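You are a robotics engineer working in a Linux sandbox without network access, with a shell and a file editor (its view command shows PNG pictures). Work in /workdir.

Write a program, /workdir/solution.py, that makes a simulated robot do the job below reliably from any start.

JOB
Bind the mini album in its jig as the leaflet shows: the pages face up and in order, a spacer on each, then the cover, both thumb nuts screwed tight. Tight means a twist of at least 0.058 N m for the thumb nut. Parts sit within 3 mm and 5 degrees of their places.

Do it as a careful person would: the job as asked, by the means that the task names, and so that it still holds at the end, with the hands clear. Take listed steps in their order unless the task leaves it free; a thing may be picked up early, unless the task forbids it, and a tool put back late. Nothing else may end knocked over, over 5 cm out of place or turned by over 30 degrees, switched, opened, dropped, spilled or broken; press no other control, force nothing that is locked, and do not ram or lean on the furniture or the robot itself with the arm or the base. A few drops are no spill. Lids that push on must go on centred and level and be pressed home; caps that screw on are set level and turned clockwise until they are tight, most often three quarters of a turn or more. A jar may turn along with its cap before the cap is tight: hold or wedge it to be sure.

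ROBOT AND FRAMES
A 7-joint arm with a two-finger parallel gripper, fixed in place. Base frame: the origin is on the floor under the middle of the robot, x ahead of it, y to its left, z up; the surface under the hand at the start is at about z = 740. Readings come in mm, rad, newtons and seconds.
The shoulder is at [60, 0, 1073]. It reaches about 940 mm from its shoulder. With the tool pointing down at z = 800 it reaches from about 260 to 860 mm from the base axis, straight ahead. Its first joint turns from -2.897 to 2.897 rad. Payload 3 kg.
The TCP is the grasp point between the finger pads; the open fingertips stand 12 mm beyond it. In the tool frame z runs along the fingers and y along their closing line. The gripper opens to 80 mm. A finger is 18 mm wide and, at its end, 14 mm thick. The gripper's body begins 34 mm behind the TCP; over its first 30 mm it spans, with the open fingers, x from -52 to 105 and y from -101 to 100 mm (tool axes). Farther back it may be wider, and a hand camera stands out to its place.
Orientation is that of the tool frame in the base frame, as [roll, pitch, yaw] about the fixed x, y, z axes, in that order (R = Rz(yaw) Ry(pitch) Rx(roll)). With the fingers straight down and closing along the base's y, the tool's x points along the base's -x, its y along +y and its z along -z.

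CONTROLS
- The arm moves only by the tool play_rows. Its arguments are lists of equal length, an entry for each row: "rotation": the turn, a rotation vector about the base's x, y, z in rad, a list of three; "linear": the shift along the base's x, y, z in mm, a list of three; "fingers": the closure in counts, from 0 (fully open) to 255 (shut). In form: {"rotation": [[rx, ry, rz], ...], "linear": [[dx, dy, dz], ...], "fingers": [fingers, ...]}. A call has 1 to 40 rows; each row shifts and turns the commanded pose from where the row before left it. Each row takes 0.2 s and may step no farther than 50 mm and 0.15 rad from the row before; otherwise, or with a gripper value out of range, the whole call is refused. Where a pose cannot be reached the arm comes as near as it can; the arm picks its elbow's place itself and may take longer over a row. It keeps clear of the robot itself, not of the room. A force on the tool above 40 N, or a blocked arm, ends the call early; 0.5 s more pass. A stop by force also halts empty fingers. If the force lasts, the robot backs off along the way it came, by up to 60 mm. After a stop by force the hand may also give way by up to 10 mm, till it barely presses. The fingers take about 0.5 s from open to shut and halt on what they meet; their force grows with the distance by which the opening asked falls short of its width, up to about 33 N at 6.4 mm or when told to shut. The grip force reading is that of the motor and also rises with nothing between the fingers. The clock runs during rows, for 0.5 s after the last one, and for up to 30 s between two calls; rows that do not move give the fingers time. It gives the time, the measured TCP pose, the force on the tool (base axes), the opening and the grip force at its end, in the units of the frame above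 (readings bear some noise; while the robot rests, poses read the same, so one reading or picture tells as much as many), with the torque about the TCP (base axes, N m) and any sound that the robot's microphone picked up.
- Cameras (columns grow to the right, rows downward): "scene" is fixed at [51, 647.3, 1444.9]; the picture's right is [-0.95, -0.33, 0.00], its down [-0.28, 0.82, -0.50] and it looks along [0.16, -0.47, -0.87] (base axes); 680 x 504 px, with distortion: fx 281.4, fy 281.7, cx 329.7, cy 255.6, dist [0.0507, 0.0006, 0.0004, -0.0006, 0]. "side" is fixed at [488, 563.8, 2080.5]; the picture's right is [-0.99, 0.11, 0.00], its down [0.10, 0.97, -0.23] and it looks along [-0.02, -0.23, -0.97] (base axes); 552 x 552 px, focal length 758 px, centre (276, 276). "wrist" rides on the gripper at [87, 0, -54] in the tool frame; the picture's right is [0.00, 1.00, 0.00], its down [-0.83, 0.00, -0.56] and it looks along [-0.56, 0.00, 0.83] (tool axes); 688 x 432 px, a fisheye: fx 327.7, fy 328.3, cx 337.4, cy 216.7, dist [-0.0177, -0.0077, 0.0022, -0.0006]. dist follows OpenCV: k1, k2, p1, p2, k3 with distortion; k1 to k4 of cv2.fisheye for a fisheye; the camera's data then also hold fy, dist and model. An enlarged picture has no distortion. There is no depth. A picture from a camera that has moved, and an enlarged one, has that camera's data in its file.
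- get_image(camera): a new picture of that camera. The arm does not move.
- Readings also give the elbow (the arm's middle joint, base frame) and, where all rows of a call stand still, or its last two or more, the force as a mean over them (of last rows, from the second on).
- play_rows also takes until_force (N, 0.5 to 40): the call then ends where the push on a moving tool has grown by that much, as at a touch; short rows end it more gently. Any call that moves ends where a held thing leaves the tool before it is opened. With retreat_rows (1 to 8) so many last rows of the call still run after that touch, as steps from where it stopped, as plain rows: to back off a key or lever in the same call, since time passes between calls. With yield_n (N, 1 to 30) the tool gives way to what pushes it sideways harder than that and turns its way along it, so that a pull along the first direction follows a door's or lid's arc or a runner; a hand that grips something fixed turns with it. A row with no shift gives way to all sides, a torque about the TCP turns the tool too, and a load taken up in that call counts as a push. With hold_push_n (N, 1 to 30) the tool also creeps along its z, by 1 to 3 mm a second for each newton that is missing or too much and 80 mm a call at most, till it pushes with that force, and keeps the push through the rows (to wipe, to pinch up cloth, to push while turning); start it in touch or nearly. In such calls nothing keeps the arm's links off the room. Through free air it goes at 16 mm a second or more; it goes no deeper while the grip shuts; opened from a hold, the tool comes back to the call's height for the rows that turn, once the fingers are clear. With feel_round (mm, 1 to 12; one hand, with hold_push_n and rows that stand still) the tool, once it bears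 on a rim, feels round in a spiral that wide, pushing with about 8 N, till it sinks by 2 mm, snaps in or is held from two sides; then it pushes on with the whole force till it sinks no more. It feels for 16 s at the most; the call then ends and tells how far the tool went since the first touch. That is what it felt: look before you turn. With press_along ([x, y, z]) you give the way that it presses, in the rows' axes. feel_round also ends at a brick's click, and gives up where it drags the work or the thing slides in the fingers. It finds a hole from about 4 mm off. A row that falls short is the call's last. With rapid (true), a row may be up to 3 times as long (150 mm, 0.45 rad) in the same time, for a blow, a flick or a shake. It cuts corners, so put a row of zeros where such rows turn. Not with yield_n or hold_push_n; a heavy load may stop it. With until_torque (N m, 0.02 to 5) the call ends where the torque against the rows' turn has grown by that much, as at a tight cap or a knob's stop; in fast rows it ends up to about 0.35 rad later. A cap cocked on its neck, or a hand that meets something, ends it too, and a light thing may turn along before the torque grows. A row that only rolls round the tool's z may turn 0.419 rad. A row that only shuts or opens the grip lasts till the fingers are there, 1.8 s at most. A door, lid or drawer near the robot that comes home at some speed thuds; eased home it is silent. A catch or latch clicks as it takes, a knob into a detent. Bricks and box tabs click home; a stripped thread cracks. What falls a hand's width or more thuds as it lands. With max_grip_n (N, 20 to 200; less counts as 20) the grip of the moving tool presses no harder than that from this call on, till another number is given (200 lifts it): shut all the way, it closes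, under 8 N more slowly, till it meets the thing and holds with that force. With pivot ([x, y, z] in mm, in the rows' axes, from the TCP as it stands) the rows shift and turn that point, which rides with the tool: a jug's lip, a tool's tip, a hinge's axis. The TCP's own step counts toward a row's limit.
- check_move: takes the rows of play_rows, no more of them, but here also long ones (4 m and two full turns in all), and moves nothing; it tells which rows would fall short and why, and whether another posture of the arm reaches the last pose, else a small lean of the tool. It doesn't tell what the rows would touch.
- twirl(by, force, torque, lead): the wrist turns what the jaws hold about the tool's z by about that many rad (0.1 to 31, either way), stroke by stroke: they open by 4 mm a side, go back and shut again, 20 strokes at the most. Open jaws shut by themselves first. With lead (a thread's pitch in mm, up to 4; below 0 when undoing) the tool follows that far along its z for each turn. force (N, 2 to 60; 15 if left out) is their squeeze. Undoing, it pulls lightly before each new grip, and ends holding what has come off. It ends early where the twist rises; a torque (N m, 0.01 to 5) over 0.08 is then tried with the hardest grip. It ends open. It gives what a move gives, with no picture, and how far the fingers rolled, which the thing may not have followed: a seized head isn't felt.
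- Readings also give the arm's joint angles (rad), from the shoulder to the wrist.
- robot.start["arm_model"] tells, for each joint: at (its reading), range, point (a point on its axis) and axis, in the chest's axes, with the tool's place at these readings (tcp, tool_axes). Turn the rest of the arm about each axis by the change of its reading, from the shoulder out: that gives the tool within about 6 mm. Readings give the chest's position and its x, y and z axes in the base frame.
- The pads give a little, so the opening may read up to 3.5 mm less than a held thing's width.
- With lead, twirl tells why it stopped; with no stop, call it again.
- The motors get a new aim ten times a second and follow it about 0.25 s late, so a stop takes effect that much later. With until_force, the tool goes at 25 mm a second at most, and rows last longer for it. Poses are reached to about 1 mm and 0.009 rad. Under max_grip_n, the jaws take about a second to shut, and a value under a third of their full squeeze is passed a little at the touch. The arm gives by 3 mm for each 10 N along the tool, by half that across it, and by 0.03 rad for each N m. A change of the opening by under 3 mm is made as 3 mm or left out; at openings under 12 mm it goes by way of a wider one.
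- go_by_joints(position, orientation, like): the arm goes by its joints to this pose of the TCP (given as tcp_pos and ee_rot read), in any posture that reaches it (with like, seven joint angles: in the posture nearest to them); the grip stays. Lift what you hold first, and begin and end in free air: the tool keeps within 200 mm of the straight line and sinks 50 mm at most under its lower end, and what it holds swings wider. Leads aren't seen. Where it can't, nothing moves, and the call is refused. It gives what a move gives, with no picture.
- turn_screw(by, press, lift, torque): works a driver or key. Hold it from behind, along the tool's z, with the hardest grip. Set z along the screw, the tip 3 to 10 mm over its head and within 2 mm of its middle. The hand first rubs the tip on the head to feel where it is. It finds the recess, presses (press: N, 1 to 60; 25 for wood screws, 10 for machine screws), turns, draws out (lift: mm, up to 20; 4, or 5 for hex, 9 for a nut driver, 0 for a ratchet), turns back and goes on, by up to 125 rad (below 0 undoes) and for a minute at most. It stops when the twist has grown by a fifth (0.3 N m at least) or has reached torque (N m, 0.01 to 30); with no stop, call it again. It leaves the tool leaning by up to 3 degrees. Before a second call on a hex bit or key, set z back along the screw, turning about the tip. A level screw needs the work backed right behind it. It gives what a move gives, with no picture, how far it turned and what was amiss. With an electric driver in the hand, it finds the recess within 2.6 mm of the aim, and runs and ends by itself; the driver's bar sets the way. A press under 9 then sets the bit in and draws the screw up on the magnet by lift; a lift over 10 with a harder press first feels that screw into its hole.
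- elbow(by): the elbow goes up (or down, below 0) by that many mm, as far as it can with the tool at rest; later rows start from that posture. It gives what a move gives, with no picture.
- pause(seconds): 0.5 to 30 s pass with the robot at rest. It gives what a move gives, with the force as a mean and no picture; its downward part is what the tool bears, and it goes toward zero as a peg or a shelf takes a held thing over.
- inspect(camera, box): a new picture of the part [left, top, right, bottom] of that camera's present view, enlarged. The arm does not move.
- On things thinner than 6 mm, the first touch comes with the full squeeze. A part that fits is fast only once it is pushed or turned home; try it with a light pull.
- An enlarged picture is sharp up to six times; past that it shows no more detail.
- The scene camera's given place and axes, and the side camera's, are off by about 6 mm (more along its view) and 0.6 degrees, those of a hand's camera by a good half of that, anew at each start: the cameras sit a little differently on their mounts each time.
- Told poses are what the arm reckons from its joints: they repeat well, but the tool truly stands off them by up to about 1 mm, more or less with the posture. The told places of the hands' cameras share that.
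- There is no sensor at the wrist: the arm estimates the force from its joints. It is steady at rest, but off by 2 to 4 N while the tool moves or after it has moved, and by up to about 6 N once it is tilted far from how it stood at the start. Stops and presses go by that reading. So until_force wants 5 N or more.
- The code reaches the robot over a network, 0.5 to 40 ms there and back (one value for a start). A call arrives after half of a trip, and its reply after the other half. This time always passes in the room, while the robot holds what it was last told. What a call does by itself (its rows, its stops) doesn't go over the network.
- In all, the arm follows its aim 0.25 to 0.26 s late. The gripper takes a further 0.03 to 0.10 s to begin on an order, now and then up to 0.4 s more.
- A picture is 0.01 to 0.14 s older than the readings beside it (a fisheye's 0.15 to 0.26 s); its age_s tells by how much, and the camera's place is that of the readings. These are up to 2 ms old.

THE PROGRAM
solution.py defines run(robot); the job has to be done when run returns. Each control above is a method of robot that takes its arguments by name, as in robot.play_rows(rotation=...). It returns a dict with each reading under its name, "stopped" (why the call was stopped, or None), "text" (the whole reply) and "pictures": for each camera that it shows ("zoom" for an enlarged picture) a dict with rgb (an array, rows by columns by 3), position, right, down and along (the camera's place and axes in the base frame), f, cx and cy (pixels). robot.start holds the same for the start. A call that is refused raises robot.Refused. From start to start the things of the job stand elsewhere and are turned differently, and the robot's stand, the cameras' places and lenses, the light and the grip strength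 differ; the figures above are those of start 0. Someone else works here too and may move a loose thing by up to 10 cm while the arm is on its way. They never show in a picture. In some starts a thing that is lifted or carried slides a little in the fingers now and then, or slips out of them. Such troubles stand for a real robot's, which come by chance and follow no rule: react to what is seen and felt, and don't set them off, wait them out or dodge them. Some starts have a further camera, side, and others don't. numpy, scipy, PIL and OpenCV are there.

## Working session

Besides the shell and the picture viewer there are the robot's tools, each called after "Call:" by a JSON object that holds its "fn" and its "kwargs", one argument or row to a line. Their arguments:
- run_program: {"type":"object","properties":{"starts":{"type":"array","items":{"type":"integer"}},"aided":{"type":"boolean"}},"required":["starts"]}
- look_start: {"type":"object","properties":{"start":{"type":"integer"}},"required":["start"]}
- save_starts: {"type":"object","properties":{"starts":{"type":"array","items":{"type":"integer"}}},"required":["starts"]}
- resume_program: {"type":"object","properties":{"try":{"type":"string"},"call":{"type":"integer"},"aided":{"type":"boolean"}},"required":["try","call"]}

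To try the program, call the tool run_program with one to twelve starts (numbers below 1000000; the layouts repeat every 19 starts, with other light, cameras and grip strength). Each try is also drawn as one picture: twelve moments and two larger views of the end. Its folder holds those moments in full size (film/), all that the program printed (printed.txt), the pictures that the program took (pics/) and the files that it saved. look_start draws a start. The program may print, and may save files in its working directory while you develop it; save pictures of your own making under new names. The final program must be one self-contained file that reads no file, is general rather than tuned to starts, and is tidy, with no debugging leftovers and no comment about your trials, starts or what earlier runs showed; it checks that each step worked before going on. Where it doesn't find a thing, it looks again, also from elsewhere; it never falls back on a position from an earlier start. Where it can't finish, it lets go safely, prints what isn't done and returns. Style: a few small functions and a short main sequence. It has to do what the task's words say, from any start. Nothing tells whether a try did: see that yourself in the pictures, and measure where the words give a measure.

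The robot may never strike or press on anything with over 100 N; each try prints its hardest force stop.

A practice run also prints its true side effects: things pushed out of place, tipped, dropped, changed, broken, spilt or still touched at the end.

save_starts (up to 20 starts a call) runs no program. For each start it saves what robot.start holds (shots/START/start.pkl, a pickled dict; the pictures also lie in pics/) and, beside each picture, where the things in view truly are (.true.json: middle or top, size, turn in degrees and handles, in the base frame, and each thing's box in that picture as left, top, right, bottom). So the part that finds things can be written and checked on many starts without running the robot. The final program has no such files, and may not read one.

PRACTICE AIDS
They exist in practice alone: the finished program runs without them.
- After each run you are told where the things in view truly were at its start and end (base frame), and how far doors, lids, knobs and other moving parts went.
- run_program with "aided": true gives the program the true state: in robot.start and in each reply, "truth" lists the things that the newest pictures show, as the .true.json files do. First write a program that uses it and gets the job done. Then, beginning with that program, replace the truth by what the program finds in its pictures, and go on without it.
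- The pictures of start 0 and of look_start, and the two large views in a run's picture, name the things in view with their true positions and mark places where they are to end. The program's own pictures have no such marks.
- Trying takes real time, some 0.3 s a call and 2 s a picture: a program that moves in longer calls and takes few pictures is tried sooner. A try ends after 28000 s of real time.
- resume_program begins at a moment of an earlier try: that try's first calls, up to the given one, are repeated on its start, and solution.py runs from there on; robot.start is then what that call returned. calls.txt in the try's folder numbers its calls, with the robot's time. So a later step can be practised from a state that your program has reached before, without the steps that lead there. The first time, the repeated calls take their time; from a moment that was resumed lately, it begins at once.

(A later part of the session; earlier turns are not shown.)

```bash
cd /workdir && cat main.py
```

```text
# ---- The job ----

ORDER = [HEART, SPACER, STAR, SPACER, LEAF, SPACER, BUTTERFLY, SPACER, FLOWER, SPACER, COVER]
VIEWPOINTS = [(0, 0.5), (120, 0.15), (-120, 0.15), (0, -0.2), (-120, 0.5), (120, 0.5)]
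JIG = block((-95, 95), (-46, 46), (0, 0), 5)
SIDE_WALL = block((348, 348), (-300, 400), (-20, 260), 10)
TIGHT, TIGHT_ENOUGH = 0.11, 0.075
# Below their threads the posts are wider; a part that circles on its way down finds its way over that step.
HELIX = [pose((1.5 * np.cos(k * np.pi / 4), 1.5 * np.sin(k * np.pi / 4), 4 - k / 6)) for k in range(25)]


@dataclass
class Bench:
    """The album back's pose, points on the leaflet, and the height of the stack."""
    album: np.ndarray
    leaflet: np.ndarray
    height: float = 0

    def seat(self, part, bottom=None, x=0):
        """The part's pose on the posts, with its underside on the stack or `bottom` above the album back."""
        y = POST_Y if part in (SPACER, NUT) else 0
        return self.album @ pose((x, y, part.thickness + (self.height if bottom is None else bottom)))

    def stack(self):
        """The top of the stack, with room for a page's raised ornament."""
        top, ornament = block((-70, 70), (-29, 29), (0, 0), 7), block((-15, 15), (-24, 8), (4, 4), 6)
        return carry(lifted(self.album, self.height), np.vstack([top, ornament]))

    def posts(self):
        post = block((-7, 7), (POST_Y - 7, POST_Y + 7), (self.height, POST_TOP + 4), 7)
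        return carry(self.album, np.vstack([post - (POST_X, 0, 0), post + (POST_X, 0, 0)]))

    def obstacles(self):
        return np.vstack([self.leaflet, self.stack(), self.posts(), carry(self.album, np.vstack([JIG, SIDE_WALL]))])

    def find_posts(self, view):
        """The album back has play in its jig, so its pose is renewed where a view shows the posts well."""
        frame, share = fit(POSTS, view, self.album, SHIFTED, NARROW)
        note("  posts", (carry(inverse(self.album) @ frame, (0, 21, 41)) - (0, 21, 41)).round(2), round(share, 2))  #D
        if share > 0.75:
            self.album = frame

    def blocks(self, part, tool):
        return gaps(lifted(tool, 5), opening_for(part), self.obstacles()).min() < 3

    def resting(self, part, guess, eye):
        """Moves the guess along the line of sight onto the stack or the jig, if that line meets one of them."""
        sight = eye - guess[:3, 3]
        for size, height in (((70, 29), self.height), ((95, 46), 0)):
            raised = pose(sight / sight[2] * (BACK_TOP + height + part.thickness - guess[2, 3])) @ guess
            if (abs(carry(inverse(self.album), raised[:3, 3])[:2]) < size).all():
                return raised
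        return guess


def overview(album, x, lean):
    """A tool pose high above the bench; with a lean of 0.5 the camera looks straight down."""
    return hand_over(album @ QUARTER_TURN, (-40, -x, 290)) @ pose(turn=(0, lean, 0))


def facing_away(frame):
    return frame if frame[:3, 1] @ frame[:3, 3] > 0 else frame @ HALF_TURN


def first_views(arm):
    """The pictures of the start, then new ones with the hand raised and turned."""
    yield from map(View, arm.robot.start["pictures"].values())
    for turn in (0, -1.3, 2.6):
        arm.move(lifted(arm.aim, 30) @ pose(turn=turn * UP))
        yield arm.look()
        yield View(arm.robot.get_image(camera="scene")["pictures"]["scene"])


def find_album(arm):
    """The album back's pose, with y toward the posts."""
    for view in first_views(arm):
        score, guess = search(BACK, view, np.array([250, 0, BACK_TOP]), 700, 4)[0]
        note("album guess", round(score, 2), show(guess))  #D
        if score > 0.6:
            arm.move(overview(facing_away(guess), *VIEWPOINTS[0]))
            view = arm.look()
            score, guess = search(BACK, view, guess[:3, 3], 100)[0]
            frame, share = fit(BACK, view, guess)
            note("album", round(score, 2), round(share, 2), show(frame))  #D
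            if score > 0.7 and share > 0.7:
                arm.white = view.white
                return facing_away(level([*frame[:2, 3], BACK_TOP], yaw_of(frame)))
    raise Unfinished("the jig with the album back was not found")


def survey(arm):
    """Finds the album, calibrates the wrist camera on it and measures what the hand must keep clear of."""
    album, views, pair = find_album(arm), [], []
    for x in (-40, 40):
        arm.move(overview(album, x, -0.2))
        pair.append(arm.look())
    for yaw, roll, pitch, height in ((1.57, 0, 0, 111), (3.1, 0, 0, 75), (1.57, 0, 0.5, 91), (0, 0.4, 0.4, 91),
                                     (0, -0.4, 0.4, 91), (0, 0, 0, 56)):
        arm.move(hand_over(album @ pose(turn=yaw * UP), (0, 0, height)) @ pose(turn=(roll, pitch, 0)))
        views.append(arm.look(ZOOM))
    arm.mount, album = calibrate(views, album)
    album, share = fit(POSTS, views[-1], album, SHIFTED, NARROW)
    note("mount", show(arm.mount), "album", show(album), round(share, 2))  #D
    if share < 0.4:
        raise Unfinished("the posts of the album back were not found")
    for view in pair:
        view.mount = arm.mount
    return Bench(album, leaflet_points(pair, album))


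def opening_for(part):
    return part.width + (4 if part is SPACER else 10)


def holds(part, frame):
    """The ways to take the part with its near end in view, plainest first: its pose, and the tool's in its frame."""
    if part is NUT:
        return [(frame @ pose(turn=yaw * UP), hand_over(pose(6.5 * UP)) @ pose(turn=(0, lean, 0)))
                for lean in (0, -0.25, 0.25, -0.4, 0.4) for yaw in np.radians(np.arange(0, 360, 15))]
    return [(frame, hand_over(turn, (x, 0, FINGERTIP - 3.5))) for x in (0, -14, -28) for turn in (np.eye(4), HALF_TURN)]


def drawback(bench, part, frame, hold, others, failed):
    """What speaks against a hold: little room, a lean or an offset, the wrist's limit, an earlier failure."""
    tool = frame @ hold
    crowding = np.exp(-gaps(tool, opening_for(part), np.vstack([bench.obstacles(), others])) / 6).sum()
    awkward = 2.5 * tilt_of(hold) + (hold[0, 3] / 22) ** 2 + 0.2 * (hold[1, 1] < 0) + 0.02 * abs(wrist_twist(tool) + 1)
    tried = sum(np.linalg.norm((tool - old)[:3, 3]) < 10 and abs(tool - old)[:3, :3].max() < 0.3 for old in failed)
    strained = 5 * (abs(wrist_twist(tool)) > 2.7) + 20 * (not in_reach(tool))
    return crowding + awkward + strained + 3 * (tried + bench.blocks(part, tool))


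def sightings(view, bench, part, fallen):
    """The poses of loose parts of this kind that the view shows, and how well each is seen."""
    centre = np.array([*carry(bench.album, (0, -20, 0))[:2], (TABLE if part is NUT else REST_TOP) + part.thickness])
    lookalikes = np.vstack([bench.leaflet, bench.posts()]) if part is NUT else bench.leaflet
    lookalikes = view.project(lookalikes[lookalikes[:, 2] > centre[2]])
    for score, guess in search(part, view, centre, 440, count=8 if part in (SPACER, NUT) else 2):
        if score < 0.35 or (np.linalg.norm(view.project(guess[:3, 3]) - lookalikes, axis=1) < 7).any():
            continue
        if part is SPACER and guess[:3, 1] @ bench.album[:3, 1] < 0:
            guess = guess @ HALF_TURN
        guess = bench.resting(part, guess, view.frame[:3, 3])
        frame, share = fit(part, view, guess, STANDING if part is NUT else LYING)
        if fallen and part is not NUT:
            frame, share = fit_aslant(part, view, guess, (frame, share))
        note("  seen", round(score, 2), round(share, 2), part is not SPACER or has_holes(view, frame), show(inverse(bench.album) @ frame))  #D
        if share > 0.4 and frame[2, 3] > TABLE - 6 and (part is not SPACER or has_holes(view, frame)):
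            yield frame, share


def let_go(arm, part):
    arm.open(opening_for(part))
    arm.move(backed(arm.aim, 50), step=12)
    arm.open()


def grasp(arm, bench, part, frame, hold):
    """Looks at the part from close by and takes it; gives its pose in the tool frame, or None."""
    if not arm.travel(frame @ hold @ pose((8, 0, -62)), bench.album):
        return None
    view = arm.look(ZOOM)
    frame, share = fit(part, view, frame, STANDING if part is NUT else LOOSE, WIDE)
    if part is NUT and share < 0.3:
        spot = search(NUT, view, frame[:3, 3], 30, 1)[0][1]
        frame, share = fit(NUT, view, level(spot[:3, 3], yaw_of(frame)), STANDING, WIDE)
    note("close", part.name, round(share, 2), show(frame), "twist", round(wrist_twist(arm.aim), 2), arm.reading["joint angles"][6])  #D
    if share < (0.3 if part is NUT else 0.55):
        return None
    grip = frame @ hold
    arm.open(opening_for(part))
    arm.move(backed(grip, 30), grip, step=3, until_force=8)
    note("at grip", (arm.tool - grip)[:3, 3].round(1), arm.reading["force"])  #D
    force = 200 if part in (SPACER, NUT) else 20
    if np.linalg.norm((arm.tool - grip)[:3, 3]) < 2.7 and abs(arm.shut(force) - part.width) < 3.5:
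        return inverse(arm.tool) @ frame
    note("GRASP FAILED", arm.reading["width"])  #D
    let_go(arm, part)
    return None


def nudge(arm, bench, part, frame, side, overhang, by):
    """Presses the shut fingertips on one long edge of the part and draws them outward."""
    edge = level(carry(frame, (0, side * part.width / 2, 0)), yaw_of(frame))
    touch = hand_over(edge, (0, side * overhang, FINGERTIP))
    if arm.travel(lifted(touch, 50), bench.album):
        arm.open(0)
        arm.move(lifted(touch, 18), lifted(touch, -12), step=1.5, until_force=6)
        note("touch", (arm.tool - touch)[:3, 3].round(1), arm.reading["force"])  #D
        arm.move(lifted(arm.aim, -2.5), step=1.5, rest=1)
        arm.move(pose(side * by * edge[:3, 1]) @ arm.aim, step=3, rest=1, until_force=20)
        note("slid", side, by, arm.reading["force"])  #D
        arm.move(lifted(arm.aim, 60), step=12)
        arm.open()


def way_out(part, frame, points):
    """The side, 1 or -1 along its y, to which a part is best drawn: downhill, or away from the nearest point."""
    x, y, z = carry(inverse(frame), points).T
    beside = y[(abs(x) < 12) & (z > -part.thickness)]
    return -np.sign(frame[2, 1] if abs(frame[2, 1]) > 0.1 else min(beside, key=abs, default=1))


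def fetch(arm, bench, part, lost):
    """Takes a loose part of this kind, by choice one near where it was `lost`; gives its pose in the tool frame."""
    failed = []
    for count, viewpoint in enumerate(2 * VIEWPOINTS):
        arm.travel(overview(bench.album, *viewpoint), bench.album)
        arm.untangle()
        view, options = arm.look(), []
        for place, share in sightings(view, bench, part, fallen=lost is not None or count > 1):
            others = clutter(view, part, place)
            merit = 4 * share + (0 if lost is None else max(0, 10 - np.linalg.norm((place - lost)[:2, 3]) / 15))
            options += [(drawback(bench, part, *way, others, failed) - merit, *way) for way in holds(part, place)]
        cost, frame, hold = min(options, key=lambda option: option[0], default=(np.inf, None, None))
        if cost > 12:
            continue
        note("hold", round(cost, 2), show(inverse(bench.album) @ frame), "lean", round(tilt_of(hold), 2), hold[0, 3], hold[1, 1], gaps(frame @ hold, opening_for(part), bench.obstacles()).round(1))  #D
        tries = sum(np.linalg.norm((frame - tool)[:2, 3]) < 40 for tool in failed)
        by_jig = part is SPACER and frame[2, 3] < BACK_TOP + 2 and bench.blocks(part, frame @ hold)
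        if by_jig or part is not NUT and tries % 3 == 2:
            side = way_out(part, frame, bench.obstacles() if by_jig else clutter(view, part, frame))
            nudge(arm, bench, part, frame, side, -4, 25)
        elif (held := grasp(arm, bench, part, frame, hold)) is not None:
            return held
        failed.append(frame @ hold)
    raise Unfinished(f"no {part.name} could be found and taken")


def in_hand(arm, part, held, on_posts=False):
    """The part's pose in the tool frame. A sideways slide needs clear evidence, and the posts allow none."""
    if arm.reading["width"] < part.width - 4:
        raise Slipped
    view, slack = arm.look(ZOOM), STANDING if part is NUT else LOOSE
    near, near_share = fit(part, view, arm.tool @ held, slack, NARROW)
    far, far_share = fit(part, view, arm.tool @ held, slack, WIDE)
    evidence = 0.1 if np.linalg.norm((far - near)[:2, 3]) < 1.5 else 1 if on_posts else 0.2
    arm.seen = (far, far_share) if far_share > near_share + evidence else (near, near_share)  #D
    if far_share > near_share + 0.1: note("FAR" if far_share > near_share + evidence else "FAR-refused", round(near_share, 2), round(far_share, 2), show(inverse(near) @ far))  #D
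    return inverse(arm.tool) @ (far if far_share > near_share + evidence else near)


def put_down(arm, bench, part, place, held):
    arm.travel(lifted(place, 10) @ inverse(held), bench.album)
    arm.move(lifted(place, -1) @ inverse(held), step=1.5, until_force=6)
    let_go(arm, part)


def spiral(count):
    """Sideways offsets that spread out evenly from nothing."""
    return pose(0.45 * np.sqrt(count) * np.array([np.cos(2.4 * count), np.sin(2.4 * count), 0]))


def thread_on(arm, bench, part, held):
    """Lowers the part over the posts in stages, going back one where it catches; puts it back if that fails."""
    origin = arm.tool @ held
    levels = [POST_TOP + 3, POST_TOP - 3.5, THREAD_FOOT + 2, max(THREAD_FOOT - 3.5, bench.height - 1)]
    gap = hole_places(part, origin) - hole_places(part, bench.seat(part, POST_TOP))
    stage, misses = 2 if abs(gap[:, :2]).max() < 3 and gap[:, 2].max() < -2 else 0, [0] * len(levels)
    if stage == 0:
        arm.travel(lifted(bench.seat(part, levels[0]), 3) @ inverse(held), bench.album)
    while stage < len(levels) and sum(misses) < 14:
        target = bench.seat(part, levels[stage]) @ spiral(misses[1] if stage < 2 else 0)
        if stage == 3:
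            arm.play([target @ offset @ inverse(held) for offset in HELIX])
        arm.move(target @ inverse(held), step=3)
        held = in_hand(arm, part, held, on_posts=stage > 1)
        error = hole_places(part, arm.tool @ held) - hole_places(part, target)
        note("  level", levels[stage], "err", (error @ bench.album[:3, :3]).round(2).tolist(), "q", round(arm.seen[1], 2), "off", (hole_places(part, inverse(bench.album) @ arm.tool @ held)[:, :2] - [(-45, 21), (45, 21)]).round(2).tolist(), "F", arm.reading["force"][2], "held", held[:3, 3].round(1), arm.reading["width"])  #D
        if error[:, 2].max() < 1.9 if stage else abs(error).max() < 1.3:
            stage += 1
        else:
            misses[stage] += 1
            stage = max(stage - 1, 0)
    if stage == 0:
        put_down(arm, bench, part, origin, held)
    elif stage == len(levels):
        floor = max(PIN_TOP + 2, bench.height + 4 * (part is SPACER))
        bottom = max(bench.height, floor + 1 + FINGERTIP - held[2, 3] - part.thickness)
        arm.move(bench.seat(part, min(bottom, levels[-1])) @ inverse(held), step=3, until_force=8)


def look_on_posts(arm, bench, part, x=0):
    """The part's pose on the posts, or None if it is not there, and whether it is down on the stack."""
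    arm.travel(hand_over(bench.album @ QUARTER_TURN, (0, -x, 111)), bench.album)
    arm.open()
    view = arm.look(ZOOM)
    if part is not NUT:
        bench.find_posts(view)
    seat = bench.seat(part, x=x)
    model, slack = TOPS.get(part.name, (part, STACKED))
    fits = [fit(model, view, lifted(seat, rise), slack) for rise in np.arange(0, POST_TOP - bench.height, 5)]
    frame, share = max(fits, key=lambda result: result[1])
    note("PLACED", part.name, show(inverse(seat) @ frame), [round(q, 2) for f, q in fits], arm.reading["clock"])  #D
    if part is not NUT: note("  spine", round(spine_likeness(view, part, frame), 2))  #D
    if share < 0.45 or part is not NUT and spine_likeness(view, part, frame) < 0.5:
        return None, False
    return frame, -3.5 < frame[2, 3] - seat[2, 3] < 2.5 and tilt_of(frame) < 0.08


def add_layer(arm, bench, part):
    """Threads the part on. Where it stays hanging on the posts, it is tipped level or taken again there."""
    hanging = lost = None
    TAG[0] = f"{part.name} {bench.height}"  #D
    for _ in range(6):
        with suppress(Slipped):
            if hanging is None:
                thread_on(arm, bench, part, fetch(arm, bench, part, lost))
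            elif hanging[2, 1] > 0.2:
                nudge(arm, bench, part, hanging, 1, 10, 0)
            elif (held := grasp(arm, bench, part, *holds(part, hanging)[0])) is not None:
                thread_on(arm, bench, part, held)
        lost = arm.tool
        arm.open(part.width + 6)
        hanging, seated = look_on_posts(arm, bench, part)
        if seated:
            bench.height += part.thickness
            return
    raise Unfinished(f"the {part.name} is not down on the posts")


def bring_nut(arm, bench, tip, lost):
    """Brings a nut over the post's tip; one that is askew in the fingers is set on the cover and taken again."""
    known = None
    upright = inverse(holds(NUT, tip)[0][1])  #D
    for _ in range(4):
        held = None if known is None else grasp(arm, bench, NUT, *holds(NUT, known)[0])
        held = fetch(arm, bench, NUT, lost) if held is None else held
        arm.travel(lifted(tip, 6) @ inverse(held), bench.album)
        seen = in_hand(arm, NUT, held)
        note("nut in hand", show(inverse(upright) @ held), show(inverse(upright) @ seen), round(arm.seen[1], 2))  #D
        if tilt_of(held) < 0.1 and np.linalg.norm((seen - held)[:3, 3]) < 2:
            break
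        known = bench.album @ pose((0, -8, bench.height + NUT.thickness))
        put_down(arm, bench, NUT, known, seen)
    else:
        raise Unfinished("a thumb nut could not be taken straight")
    return held


def set_on_tip(arm, bench, tip, held):
    """Lowers the nut at one spot after another until it sinks over the post's tip."""
    for count in range(20):
        grip = lifted(tip @ spiral(count), -3.5) @ inverse(held)
        arm.move(lifted(grip, 6), step=3, rest=1)
        arm.move(grip, step=1.5)
        note("on tip", ((arm.tool - grip)[:3, 3] @ tip[:3, :3]).round(1), arm.reading["force"], spiral(count)[:2, 3].round(1))  #D
        if (arm.tool - grip)[2, 3] < 1.5:
            return
    put_down(arm, bench, NUT, bench.album @ pose((0, -8, bench.height + NUT.thickness)), held)
    raise Unfinished("a thumb nut does not go on its post")


def screw_down(arm):
    """Turns the nut until two tries in a row end at the torque; gives how far it turned, or None if they never do."""
    arm.shut(200)
    stops = turned = 0
    for torque in 5 * [TIGHT] + 2 * [TIGHT_ENOUGH]:
        stops = stops + 1 if arm.twirl(2 if stops else 20, torque) else 0
        turned += arm.reading["fingers rolled"]
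        if stops == 2:
            return turned
    return None


def add_nut(arm, bench, x, standing=None):
    """Screws a nut down on the post at x, fetching one unless it is `standing` there; gives how far it turned."""
    TAG[0] = f"nut {x}"  #D
    turned = lost = None
    for _ in range(5):
        with suppress(Slipped):
            if standing is None:
                tip = bench.seat(NUT, POST_TOP, x)
                set_on_tip(arm, bench, tip, bring_nut(arm, bench, tip, lost))
            else:
                grip = standing @ holds(NUT, standing)[0][1]
                arm.travel(lifted(grip, 20), bench.album)
                arm.open(opening_for(NUT))
                arm.move(grip, step=3)
            turned = screw_down(arm)
        lost = arm.tool
        arm.open(opening_for(NUT))
        standing, seated = look_on_posts(arm, bench, NUT, x)
        if seated and turned is not None:
            return turned
    raise Unfinished("a thumb nut is not screwed down tight")


def even_up(arm, bench):
    """Tightening one nut eases the other, so they are tightened in turn until one no longer moves."""
    for x in 4 * (-POST_X, POST_X):
        if add_nut(arm, bench, x, bench.seat(NUT, x=x)) < 0.15:
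            return
    raise Unfinished("the thumb nuts do not stay tight")


def stand_clear(arm):
    """Lowers what the fingers still hold until it touches, lets go and raises the hand."""
    with suppress(Slipped, arm.robot.Refused):
        if arm.fingers == 255:
            arm.move(lifted(arm.aim, TABLE + FINGERTIP - arm.aim[2, 3]), step=3, until_force=6)
    with suppress(Slipped, arm.robot.Refused):
        arm.open(arm.reading["width"] + 8)
        arm.move(lifted(arm.aim, 60), step=12)


def run(robot):
    arm, left = Arm(robot), [part.name for part in (*ORDER, NUT, NUT)] + ["last tightening of both nuts"]
    try:
        bench = survey(arm)
        for part in ORDER:
            add_layer(arm, bench, part)
            left.pop(0)
        for x in (-POST_X, POST_X):
            add_nut(arm, bench, x)
            left.pop(0)
        even_up(arm, bench)
        note("DONE", arm.reading["clock"])  #D
    except (Unfinished, robot.Refused) as trouble:
        stand_clear(arm)
        print(f"Stopped: {trouble}. Not done:", ", ".join(left))
    finally:  #D
        dump()  #D
```

```bash
cd /workdir && cat runs/038_start212/calls.txt | tail -150 | cut -c1-100 | paste - - - | column -t -s$'\t' | cut -c1-160
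```

```text
bash: column: command not found
```

View /workdir/runs/038_start212/film.png

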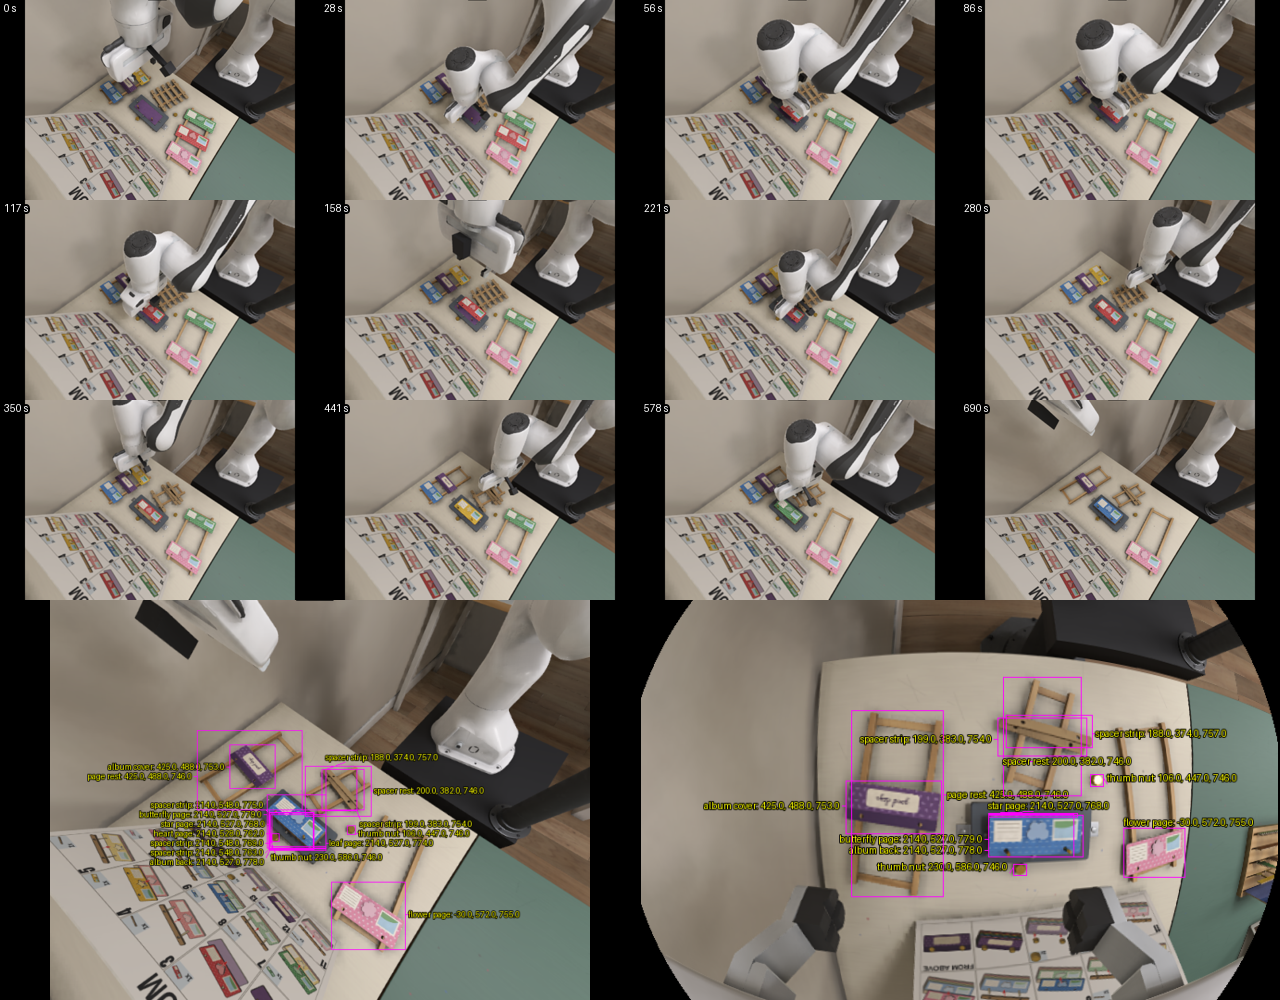

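```bash
cd /workdir && cat arm.py
```

```text
# ---- Moving ----

SHOULDER = (60, 0, 1073)
CROSSING = 835
FINGERTIP = 12
ZOOM = [184, 70, 494, 420]
HALF_TURN = pose(turn=np.pi * UP)
QUARTER_TURN = pose(turn=np.pi / 2 * UP)


class Unfinished(Exception):
    """The job cannot be taken further."""


class Slipped(Unfinished):
    def __str__(self):
        return "a part slipped out of the fingers"


def hand_over(frame, offset=(0, 0, 0)):
    """The tool pose with the fingers pointing at the face of `frame` and closing along its y."""
    return frame @ pose(offset, (0, np.pi, 0))


def backed(tool, by):
    return tool @ pose(-by * UP)


def at_crossing(tool):
    return lifted(tool, max(0, CROSSING - tool[2, 3]))


def wrap(angle):
    return (angle + np.pi) % (2 * np.pi) - np.pi


def wrist_twist(tool):
    """About how far the last joint stands from the middle of its range at this tool pose."""
    return wrap(yaw_of(tool) + np.pi - np.arctan2(tool[1, 3], tool[0, 3] - SHOULDER[0]) - np.pi / 4)


def in_reach(tool):
    """The wrist lies 207 mm behind the TCP and 88 mm to any side; the stretched arm brings it 719 mm out."""
    x, y, z = carry(inverse(backed(tool, 207)), SHOULDER)
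    return np.hypot(np.hypot(x, y) - 88, z) < 714


def gaps(tool, opening, obstacles):
    """How far the fingers, the hand, its bracket, its camera and the wrist each stay from the points."""
    x, y, z = carry(inverse(tool), obstacles).T
    boxes = [(-9, 9, opening / 2, opening / 2 + 14, FINGERTIP), (-21, 21, -102, 102, -37), (-52, 0, -16, 16, -48),
             (0, 110, -25, 25, -51), (-45, 45, -45, 45, -120)]
    return np.array([np.max([back - x, x - front, inner - abs(y), abs(y) - outer, z - end], 0).min()
                     for back, front, inner, outer, end in boxes])


def path(start, end, step, twist):
    """Poses along a straight line, turning the short way unless the wrist's `twist` leaves no room for it."""
    shift = end[:3, 3] - start[:3, 3]
    spin = wrap(yaw_of(end) - yaw_of(start))
    twist += spin + wrap(wrist_twist(end) - wrist_twist(start) - spin)
    spin += wrap(twist) - twist
    lean = Rotation.from_matrix((pose(turn=spin * UP) @ start)[:3, :3].T @ end[:3, :3]).as_rotvec()
    count = int(np.ceil(max(np.linalg.norm(shift) / step, (abs(spin) + np.linalg.norm(lean)) / 0.14) - 0.01))
    poses = []
    for part in np.linspace(0, 1, count + 1)[1:]:
        poses.append(pose(turn=part * spin * UP) @ start @ pose(turn=part * lean))
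        poses[-1][:3, 3] = start[:3, 3] + part * shift
    return poses


class Arm:
    """Keeps track of the commanded pose, the fingers and the wrist camera's corrections."""

    def __init__(self, robot):
        self.robot, self.reading = robot, robot.start
        self.aim, self.fingers, self.mount, self.white = self.tool, 0, np.eye(4), None

    @property
    def tool(self):
        return pose(self.reading["tcp_pos"], Rotation.from_euler("xyz", self.reading["ee_rot"]).as_rotvec())

    def play(self, poses, **options):
        """One row for each pose; False if the call ended early. What is rounded off a row goes into the next."""
        for first in range(0, len(poses), 40):
            shifts, turns = [], []
            for target in poses[first:first + 40]:
                shifts.append(np.round(target[:3, 3] - self.aim[:3, 3], 1))
                turns.append(np.round(Rotation.from_matrix(target[:3, :3] @ self.aim[:3, :3].T).as_rotvec(), 3))
                position = self.aim[:3, 3] + shifts[-1]
                self.aim = pose(turn=turns[-1]) @ self.aim
                self.aim[:3, 3] = position
            self.reading = self.robot.play_rows(rotation=np.array(turns).tolist(), linear=np.array(shifts).tolist(),
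                                                fingers=[self.fingers] * len(turns), **options)
            JOINTS.append((len(LOG) - 1, self.reading["clock"], *self.reading["tcp_pos"], *self.reading["joint angles"], *self.reading["elbow"], *(self.tool - self.aim)[:3, 3]))  #D
            if self.reading["stopped"] or "out of reach" in self.reading["text"]:
                note("STOP", (self.reading["stopped"] or self.reading["text"].split("out of reach")[1])[:90], self.reading["tcp_pos"], self.reading["force"], self.reading["width"], self.reading["clock"])  #D
                self.aim = self.tool
                if "left the tool" in self.reading["text"]:
                    raise Slipped
                return False
        return True

    def move(self, *targets, step=35, rest=3, **options):
        """Goes through the targets. Coming to rest in free air, it draws its record of the aim toward the reading."""
        poses, twist = [], -self.reading["joint angles"][6] - np.pi / 4
        for start, end in zip((self.aim, *targets), targets):
            poses += path(start, end, step, twist)
        arrived = self.play(poses + [targets[-1]] * rest, **options)
        error = inverse(self.aim) @ self.tool
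        if rest and np.linalg.norm(error[:3, 3]) < 1.2:
            self.aim = self.aim @ pose(0.3 * error[:3, 3], 0.3 * Rotation.from_matrix(error[:3, :3]).as_rotvec())
        return arrived

    def rise(self, album):
        """Up to the crossing height; where the arm's reach ends on the way, slantwise toward the album."""
        top = at_crossing(self.aim)
        if self.move(top, step=12, rest=0):
            return True
        way = np.array([*(album - top)[:2, 3], 0])
        return not self.reading["stopped"] and self.move(pose(way / 4) @ top, step=12, rest=0)

    def travel(self, target, album):
        """Up over the posts, across in front of the leaflet, and down."""
        if not self.rise(album):
            return False
        ends = self.aim, at_crossing(target)
        fronts = [pose(min(0, 30 - (inverse(album) @ end)[1, 3]) * album[:3, 1]) @ end for end in ends]
        return self.move(*fronts, ends[1], target)

    def untangle(self):
        """Near its own body the arm swings its elbow aside; high in the air, this brings back its plain posture."""
        joints, (x, y, z), angles = (self.reading[name] for name in ("joint angles", "tcp_pos", "ee_rot"))
        if abs(joints[2]) > 1 and z > 1000:
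            like = [np.arctan2(y, x - SHOULDER[0]), 0, 0, joints[3], 0, joints[5], -wrist_twist(self.tool) - np.pi / 4]
            with suppress(self.robot.Refused):
                self.reading = self.robot.go_by_joints(position=[x, y, z], orientation=angles, like=like)
            note("UNTANGLE", joints, self.reading["joint angles"], self.reading["stopped"], (self.tool - self.aim)[:3, 3].round(1))  #D
            self.aim = self.tool

    def open(self, width=80):
        self.fingers = int(round(255 * (1 - min(width, 80) / 80)))
        self.play([self.aim] * 2)

    def shut(self, force=20):
        self.fingers = 255
        self.play([self.aim] * 2, max_grip_n=force)
        return self.reading["width"]

    def twirl(self, by, torque):
        """Screws what stands between the jaws; True if the twist rose to the torque."""
        self.reading = self.robot.twirl(by=by, lead=PITCH, torque=torque)
        self.aim, self.fingers = self.tool, int(255 * (1 - self.reading["width"] / 80))
        note("twirl", torque, self.reading["stopped"], self.reading.get("fingers rolled"), self.reading["tcp_pos"], self.reading["force"], self.reading["width"], self.reading["joint angles"][6], "CRACK" * ("crack" in self.reading["text"]))  #D
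        if "hold nothing" in self.reading["text"]:
            raise Slipped
        return "rose to the torque" in self.reading["text"]

    def look(self, box=None):
        reply = self.robot.inspect(camera="wrist", box=box) if box else self.robot.get_image(camera="wrist")
        LOG.append(dict(cam=reply["pictures"]["zoom" if box else "wrist"], tool=self.tool, aim=self.aim.copy(), mount=self.mount, white=self.white, tag=TAG[0]))  #D
        return View(reply["pictures"]["zoom" if box else "wrist"], self.mount, self.white)
```

```bash
cd /workdir && cat vis.py
```

```text
"""Binds the mini album: five pages with a spacer on each, the cover, and two thumb nuts screwed tight.

Parts are found by their colour and outline in the wrist camera, which is first calibrated on the album back.
Poses are 4 x 4 matrices in the base frame, in mm.
"""
from collections import namedtuple
from contextlib import suppress
from dataclasses import dataclass
from functools import partial

import cv2
import numpy as np
from scipy.ndimage import gaussian_filter1d
from scipy.optimize import least_squares
from scipy.spatial.transform import Rotation

UP = np.array([0.0, 0.0, 1.0])
TABLE = 740
REST_TOP, BACK_TOP = TABLE + 12, TABLE + 19
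# The posts and the jig's pins, measured from the middle of the album back's top face.
POST_X, POST_Y, POST_TOP, THREAD_FOOT, PIN_TOP, PITCH = 45, 21, 41, 32, 7, 0.8


# ---- Geometry ----

def pose(position=(0, 0, 0), turn=(0, 0, 0)):
    """A 4 x 4 pose from a position and a rotation vector."""
    matrix = np.eye(4)
    matrix[:3, :3] = Rotation.from_rotvec(turn).as_matrix()
    matrix[:3, 3] = position
    return matrix


def level(position, yaw):
    return pose(position, yaw * UP)


def nudged(frame, change):
    return frame @ pose(change[:3], change[3:])


def lifted(frame, by):
    return pose(by * UP) @ frame


def carry(frame, points):
    return np.asarray(points, float) @ frame[:3, :3].T + frame[:3, 3]


def yaw_of(frame):
    return np.arctan2(frame[1, 0], frame[0, 0])


def tilt_of(frame):
    return np.arccos(min(1.0, abs(frame[2, 2])))


inverse = np.linalg.inv


def grid(xs, ys, z=0.0):
    return np.dstack(np.broadcast_arrays(*np.meshgrid(xs, ys), z))


def block(xs, ys, zs, step):
    """Points that fill a box, given by its spans along x, y and z."""
    ticks = [np.linspace(low, high, int(np.ceil((high - low) / step)) + 1) for low, high in (xs, ys, zs)]
    return np.stack(np.meshgrid(*ticks), -1).reshape(-1, 3)


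# ---- The shapes and colours of the parts ----

def box_edge(left, right, low, high, step=2.0, corner=4.0):
    """Points along a rectangle's straight sides: rows of x, y and the outward normal."""
    xs, ys = np.arange(left + corner, right - corner, step), np.arange(low + corner, high - corner, step / 2)
    xs, ys = xs + (left + right - xs[0] - xs[-1]) / 2, ys + (low + high - ys[0] - ys[-1]) / 2
    return [np.array([(x, low, 0, -1) for x in xs]), np.array([(x, high, 0, 1) for x in xs]),
            np.array([(left, y, -1, 0) for y in ys]), np.array([(right, y, 1, 0) for y in ys])]


def ring_edge(x, y, radius, count=24):
    angles = np.arange(count) * 2 * np.pi / count
    normals = np.c_[np.cos(angles), np.sin(angles)]
    return [np.c_[(x, y) + radius * normals, normals]]


def inward(edges):
    return [edge * (1, 1, -1, -1) for edge in edges]


def flat_outline(edges, wall, eye):
    """Rows of x, y, z and the outward normal. Where a wall faces the eye, its colour ends at its foot."""
    return [np.insert(edge, 2, -wall * (((eye[:2] - edge[:, :2]) * edge[:, 2:]).sum(1) > 0), 1) for edge in edges]


def posts_outline(eye):
    """The flanks and tapered ends of the posts' threads, in the album back's frame."""
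    steps, outline = np.linspace(-3, 3, 49), []
    for x in (-POST_X, POST_X):
        angles = np.arctan2(POST_Y - eye[1], x - eye[0]) + np.clip(steps, -1, 1) * np.pi / 2
        normals = np.c_[np.cos(angles), np.sin(angles)]
        points = np.c_[(x, POST_Y) + 2.5 * normals, POST_TOP - 1.2 - 3 * np.maximum(abs(steps) - 1, 0)]
        hidden = (((eye - points) * np.insert(normals, 2, 1 / 1.7, 1)).sum(1) < 0) & (abs(steps) < 1)
        outline.append(np.c_[points + hidden[:, None] * np.insert(-normals, 2, 1.7, 1), normals])
    return outline


def nut_outline(wall, eye):
    """The foot of the nut's wall on the near side and its chamfered top on the far side."""
    (ring,) = flat_outline(ring_edge(0, 0, 9, 48), wall, eye)
    slope = np.insert(ring[:, 3:], 2, 1, 1)
    hidden = ((eye - ring[:, :3]) * slope).sum(1) < 0
    ring[hidden, :3] += slope[hidden] * (-1.5, -1.5, 1.5)
    return [ring]


Part = namedtuple("Part", "name colour length width thickness outline cards")


def board(name, colour, thickness, cards=(), width=58, wall=0):
    """A flat part. Its frame lies in the middle of its top face, with y toward the holes."""
    edges = box_edge(-70, 70, -width / 2, width / 2)
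    for card in cards:
        edges += inward(box_edge(*card))
    if cards:
        edges += inward(ring_edge(-POST_X, POST_Y, 3.4) + ring_edge(POST_X, POST_Y, 3.4))
    return Part(name, colour, 140, width, thickness, partial(flat_outline, edges, wall), cards)


CARDS = [(-63, -23, -23.2, 8), (23, 63.2, -23.2, 8)]
BRASS = (0.19, -0.70)
HEART = board("heart page", (0.71, 0.07), 2, CARDS)
STAR = board("star page", (0.14, -0.76), 2, CARDS)
LEAF = board("leaf page", (-0.36, -0.25), 2, CARDS)
BUTTERFLY = board("butterfly page", (-0.40, 0.39), 2, CARDS)
FLOWER = board("flower page", (0.30, 0.19), 2, CARDS)
COVER = board("album cover", (0.27, 0.45), 3, [(-40, 40.5, -22.4, 5)])
BACK = board("album back", (0.28, 0.46), 3)
SPACER = board("spacer strip", (0.12, -0.21), 4, width=16, wall=4)
NUT = Part("thumb nut", BRASS, 18, 18, 10.5, partial(nut_outline, 10.5), ())
POSTS = Part("posts", BRASS, 0, 0, 0, posts_outline, ())


# ---- Seeing ----

class View:
    """A picture with its camera model. `mount` corrects the camera's told place."""

    def __init__(self, camera, mount=np.eye(4), white=None):
        self.camera, self.mount = camera, mount
        self.told = pose(camera["position"])
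        self.told[:3, :3] = np.column_stack([camera["right"], camera["down"], camera["along"]])
        self.rgb = cv2.GaussianBlur(camera["rgb"].astype(np.float32), (0, 0), 0.7) + 8
        pixels = self.rgb[::4, ::4].reshape(-1, 3)
        pale = pixels[(pixels.min(1) > 0.65 * pixels.max(1)) & (pixels.max(1) < 258)]
        self.white = np.median(pale[pale.sum(1) >= np.percentile(pale.sum(1), 60)], 0) if white is None else white

    @property
    def frame(self):
        return self.told @ self.mount

    def project(self, points):
        camera = self.camera
        x, y, z = np.moveaxis(carry(inverse(self.frame), points), -1, 0)
        k = camera.get("dist", np.zeros(5))
        if camera.get("model") == "fisheye":
            radius = np.hypot(x, y) + 1e-9
            angle = np.minimum(np.arctan2(radius, z), 1.5)
            scale = angle * np.polyval([*k[3::-1], 1], angle ** 2) / radius
            u, v = x * scale, y * scale
        else:
            u, v = np.clip(np.array([x, y]) / np.maximum(z, 1), -2, 2)
            r2 = u * u + v * v
            scale = np.polyval([k[4], k[1], k[0], 1], r2) + 2 * k[2] * v + 2 * k[3] * u
            u, v = u * scale + k[3] * r2, v * scale + k[2] * r2
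        return np.stack([camera["cx"] + camera["f"] * u, camera["cy"] + camera.get("fy", camera["f"]) * v], -1) - 0.5

    def sample(self, pixels):
        """White-balanced colours at a 2-D array of pixel positions; white outside the picture."""
        colours = cv2.remap(self.rgb, np.float32(pixels), None, cv2.INTER_LINEAR, borderValue=self.white.tolist())
        return (colours / self.white).astype(np.float32)

    def plan(self, centre, reach, step):
        """The level plane through `centre` as seen from above: its points and their colours."""
        ticks = np.arange(-reach, reach + step, step)
        points = centre + grid(ticks, ticks)
        return points, self.sample(self.project(points))


def chroma(colours):
    """log R/G + i log B/G, which is near zero on the bare table."""
    logs = np.log(colours)
    return logs[..., 0] - logs[..., 1] + 1j * (logs[..., 2] - logs[..., 1])


def likeness(colours, colour):
    """How much each colour has this hue and saturation, from 0 to 1."""
    ratio = chroma(colours) / complex(*colour)
    strength = np.clip((abs(ratio) - 0.35) / 0.35, 0, 1) * np.clip((2.0 - abs(ratio)) / 0.5, 0, 1)
    return (strength * np.exp(-(np.angle(ratio) / 0.3) ** 4)).astype(np.float32)


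def match_edges(part, view, frame, reach):
    """Looks across each edge of the part, `reach` mm to both sides, for where its colour ends."""
    edges = part.outline(carry(inverse(frame), view.frame[:3, 3]))
    points, normals = np.vstack(edges)[:, :3], np.insert(np.vstack(edges)[:, 3:], 2, 0, 1)
    pixels = view.project(carry(frame, points))
    along = view.project(carry(frame, points + 0.1 * np.cross(UP, normals))) - pixels
    outward = view.project(carry(frame, points + 0.1 * normals)) - pixels
    across = along[:, ::-1] * (1, -1) / (np.linalg.norm(along, axis=1, keepdims=True) + 1e-9)
    per_mm = 10 * (across * outward).sum(1)
    across *= np.sign(per_mm)[:, None]
    span = np.maximum(reach * abs(per_mm), 2.0)
    offsets = np.arange(-np.ceil(span.max()) - 3, np.ceil(span.max()) + 3.1, 0.5)
    colours = view.sample(pixels[:, None] + offsets[:, None] * across[:, None])
    for strip in np.split(colours, np.cumsum([len(edge) for edge in edges[:-1]])):
        strip[:] = gaussian_filter1d(strip, 0.7, axis=0)
    like = likeness(colours, part.colour)
    ending = np.clip(np.roll(like, 4, 1) - np.roll(like, -4, 1), 0, 1) * (abs(offsets) <= span[:, None])
    glint = 0.9 * (part.colour == BRASS) * colours.mean(2, keepdims=True)
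    score = ending * np.linalg.norm(np.gradient(colours - glint, axis=1), axis=2)
    best = np.clip(score.argmax(1), 1, len(offsets) - 2)
    rows = np.arange(len(best))
    before, peak, after = (score[rows, best + k] for k in (-1, 0, 1))
    shift = offsets[best] + 0.25 * (after - before) / np.maximum(2 * peak - before - after, 1e-9)
    pixels += shift[:, None] * across
    inside = ((pixels > 4) & (pixels < np.array(view.rgb.shape[1::-1]) - 5)).all(1)
    found = inside & (ending[rows, best] > 0.35) & (before > 0) & (after > 0)
    weights = np.concatenate([np.full(len(edge), 1 / len(edge) / len(edges)) for edge in edges])
    return points[found], pixels[found], across[found], weights[found]


def misfit(view, frame, matches, limit=1e3):
    """How many pixels each matched edge lies off the model; errors beyond `limit` count little more."""
    points, pixels, across, _ = matches
    return limit * np.arctan(((view.project(carry(frame, points)) - pixels) * across).sum(1) / limit)


# How far a fit may stray from its guess: along x, y and z in mm, and about them in rad.
LYING = np.array([3, 3, 3, 0.002, 0.002, 0.1])
LOOSE = np.array([3, 3, 3, 0.05, 0.05, 0.1])
FALLEN = np.array([10, 10, 15, 0.3, 0.3, 0.2])
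SHIFTED = np.array([1, 1, 1, 1e-5, 1e-5, 0.02])
STANDING = np.array([3, 3, 0.3, 1e-5, 1e-5, 0.02])
# On the stack a spacer's wall is in shade and a nut's wall mirrors the cover, so their top faces are matched.
STACKED = np.array([1, 1, 3, 0.05, 0.01, 0.005])
TOPS = {SPACER.name: (SPACER._replace(outline=lambda eye: SPACER.outline(eye)[1:]), STACKED * (1, 1, 1, 0.01, 1, 1)),
        NUT.name: (NUT._replace(outline=partial(nut_outline, 0)), STACKED * (1, 0.02, 1, 0.01, 0.1, 1))}
NARROW, WIDE = (2, 1.2, 0.8, 0.5), (8, 4, 2.5, 1.5, 0.8, 0.5)


def fit(part, view, guess, slack=LYING, reaches=(4, 2.5, 1.5, 0.8, 0.5)):
    """The part's pose that best explains the view, and the share of its edges that are seen there."""
    change = np.zeros(6)
    for reach in reaches:
        matches = match_edges(part, view, nudged(guess, change), reach)
        change = least_squares(lambda c: np.r_[misfit(view, nudged(guess, c), matches, 1.5 * reach), c / slack],
                               change, x_scale=[1, 1, 1, 0.01, 0.01, 0.01], max_nfev=15).x
    frame = nudged(guess, change)
    return frame, matches[3] @ (abs(misfit(view, frame, matches)) < 1.2)


def fit_aslant(part, view, guess, level_fit):
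    """A part that has fallen may lean on something; that is believed where it explains the view clearly better."""
    tilts = [(0, 0, 0), (0, 0.2, 0), (0, -0.2, 0)] + [(0.4, 0, 0), (-0.4, 0, 0)] * (part is not SPACER)
    slack = FALLEN * (1, 1, 1, 0.1 if part is SPACER else 1, 1, 1)
    best = max((fit(part, view, guess @ pose(turn=tilt), slack, WIDE) for tilt in tilts), key=lambda result: result[1])
    return best if best[1] > level_fit[1] + 0.08 else level_fit


def match_album(view, guess):
    """The edges of the album back and of its posts."""
    back = fit(BACK, view, guess, reaches=(10, 6, 4, 2, 1))[0]
    posts = fit(POSTS, view, back, reaches=(3, 2, 1))[0]
    matches = match_edges(BACK, view, back, 0.5), match_edges(POSTS, view, posts, 0.5)
    return [np.concatenate(pair) for pair in zip(*matches)]


def calibrate(views, album):
    """The wrist camera's mounting error and the album back's pose, from several views of the back."""
    matches = [match_album(view, album) for view in views]

    def errors(x):
        for view in views:
            view.mount = pose(x[:3], x[3:6])
        misfits = [misfit(view, nudged(album, x[6:]), edges, 3) for view, edges in zip(views, matches)]
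        return np.concatenate([*misfits, x[8:11] / (0.05, 0.0004, 0.0004)])

    best = least_squares(errors, np.zeros(12), x_scale=[1, 1, 1, 0.01, 0.01, 0.01] * 2).x
    return pose(best[:3], best[3:6]), nudged(album, best[6:])


def beyond(part, x, y):
    """How far these points of the part's frame lie outside its outline."""
    return np.hypot(x, y) - 9 if part is NUT else np.maximum(abs(x) - part.length / 2, abs(y) - part.width / 2)


def stencil(part, yaw, step):
    """A filter that gives 1 where the part's colour fills the part's shape and nothing around it."""
    ticks = np.arange(-1, 1.001, 1 / np.ceil((np.hypot(part.length, part.width) / 2 + 8) / step))
    ticks = ticks * (len(ticks) // 2) * step
    spot = (ticks[None] + 1j * ticks[:, None]) * np.exp(-1j * yaw)
    x, y = spot.real, spot.imag
    outside = beyond(part, x, y)
    for left, right, low, high in part.cards:
        outside[(x > left) & (x < right) & (y > low) & (y < high)] = 3
    own, other = outside < 0, (outside > 1) & (outside < 7)
    return (own / own.sum() - other / other.sum()).astype(np.float32)


def search(part, view, centre, reach, step=2.0, count=1):
    """The best places for the part, lying level at the height of `centre`: (score, pose), best first."""
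    points, colours = view.plan(centre, reach, step)
    like = likeness(colours, part.colour)
    yaws = [0.0] if part is NUT else np.radians(np.arange(0, 360 if part.cards else 180, 4))
    stencils = (stencil(part, yaw, step) for yaw in yaws)
    scores = np.array([cv2.filter2D(like, -1, shape, borderType=cv2.BORDER_CONSTANT) for shape in stencils])
    best, found = scores.max(0), []
    for _ in range(count):
        row, column = np.unravel_index(best.argmax(), best.shape)
        place = level(points[row, column], yaws[scores[:, row, column].argmax()])
        found.append((best[row, column], place))
        x, y, _ = np.moveaxis(carry(inverse(place), points), -1, 0)
        best[(abs(x) < part.length * 0.7) & (abs(y) < part.width * 0.7)] = -1
    return found


def hole_places(part, frame):
    return carry(frame, [(x, 0 if part is SPACER else POST_Y, 0) for x in (-POST_X, POST_X)])


def spine_likeness(view, part, frame):
    """How much of the line between the holes has the part's colour."""
    line = np.linspace(*hole_places(part, frame), 60)[None, 8:-8]
    return likeness(view.sample(view.project(line)), part.colour).mean()


def has_holes(view, frame):
    """Tells a spacer from a rail of the same wood."""
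    spots = view.sample(view.project(carry(frame, grid((-9, 0, 9), [0], -1) + [[(-POST_X, 0, 0)], [(POST_X, 0, 0)]])))
    return np.linalg.norm(np.log(spots[:, ::2] / spots[:, 1:2]), axis=2).min() > 0.3


def clutter(view, part, frame):
    """Points on the table round the part; where it is not bare, at the height of a page on its rest."""
    points, colours = view.plan(lifted(frame, -part.thickness / 2)[:3, 3], 130, 3)
    x, y, _ = np.moveaxis(carry(inverse(frame), points), -1, 0)
    points[..., 2] = np.where((abs(chroma(colours)) > 0.15) & (beyond(part, x, y) > 7), BACK_TOP, TABLE)
    return points.reshape(-1, 3)


def leaflet_points(views, album):
    """Points on and behind the leaning leaflet, from its parallax between two views side by side."""
    ground = grid(np.arange(-800, 800, 2), np.arange(60, 760, 2))
    greys = [np.uint8(np.clip(160 * view.sample(view.project(carry(album, ground))).mean(2), 0, 255)) for view in views]
    matcher = cv2.StereoBM_create(64, 11)
    matcher.setTextureThreshold(900)
    matcher.setUniquenessRatio(25)
    matcher.setSpeckleWindowSize(150)
    matcher.setSpeckleRange(8)
    shift = matcher.compute(*greys) / 8
    eye, other = (carry(inverse(album), view.frame[:3, 3]) for view in views)
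    cloud = (ground + (eye - ground) * (shift / (shift + np.linalg.norm(eye - other)))[..., None])[shift > 5][::10]
    if len(cloud) < 300:
        return np.zeros((0, 3))

    def sheet(x):
        return pose((0, x[0], 0), x[1] * UP) @ pose(turn=(x[2], 0, 0))

    best = least_squares(lambda x: carry(inverse(sheet(x)), cloud)[:, 2], (np.median(cloud[:, 1]), 0, np.pi / 2),
                         loss="cauchy", f_scale=5, x_scale=(100, 1, 1)).x
    along, _, off = carry(inverse(sheet(best)), cloud).T
    left, right = np.percentile(along[abs(off) < 6], (1, 99))
    note("leaflet", best.round(2), round(left), round(right))  #D
    layers = [grid(np.linspace(left - 5, right + 5, 50), np.arange(-20, 300, 8), z) for z in range(3, -120, -28)]
    return carry(album @ sheet(best), layers).reshape(-1, 3)
```

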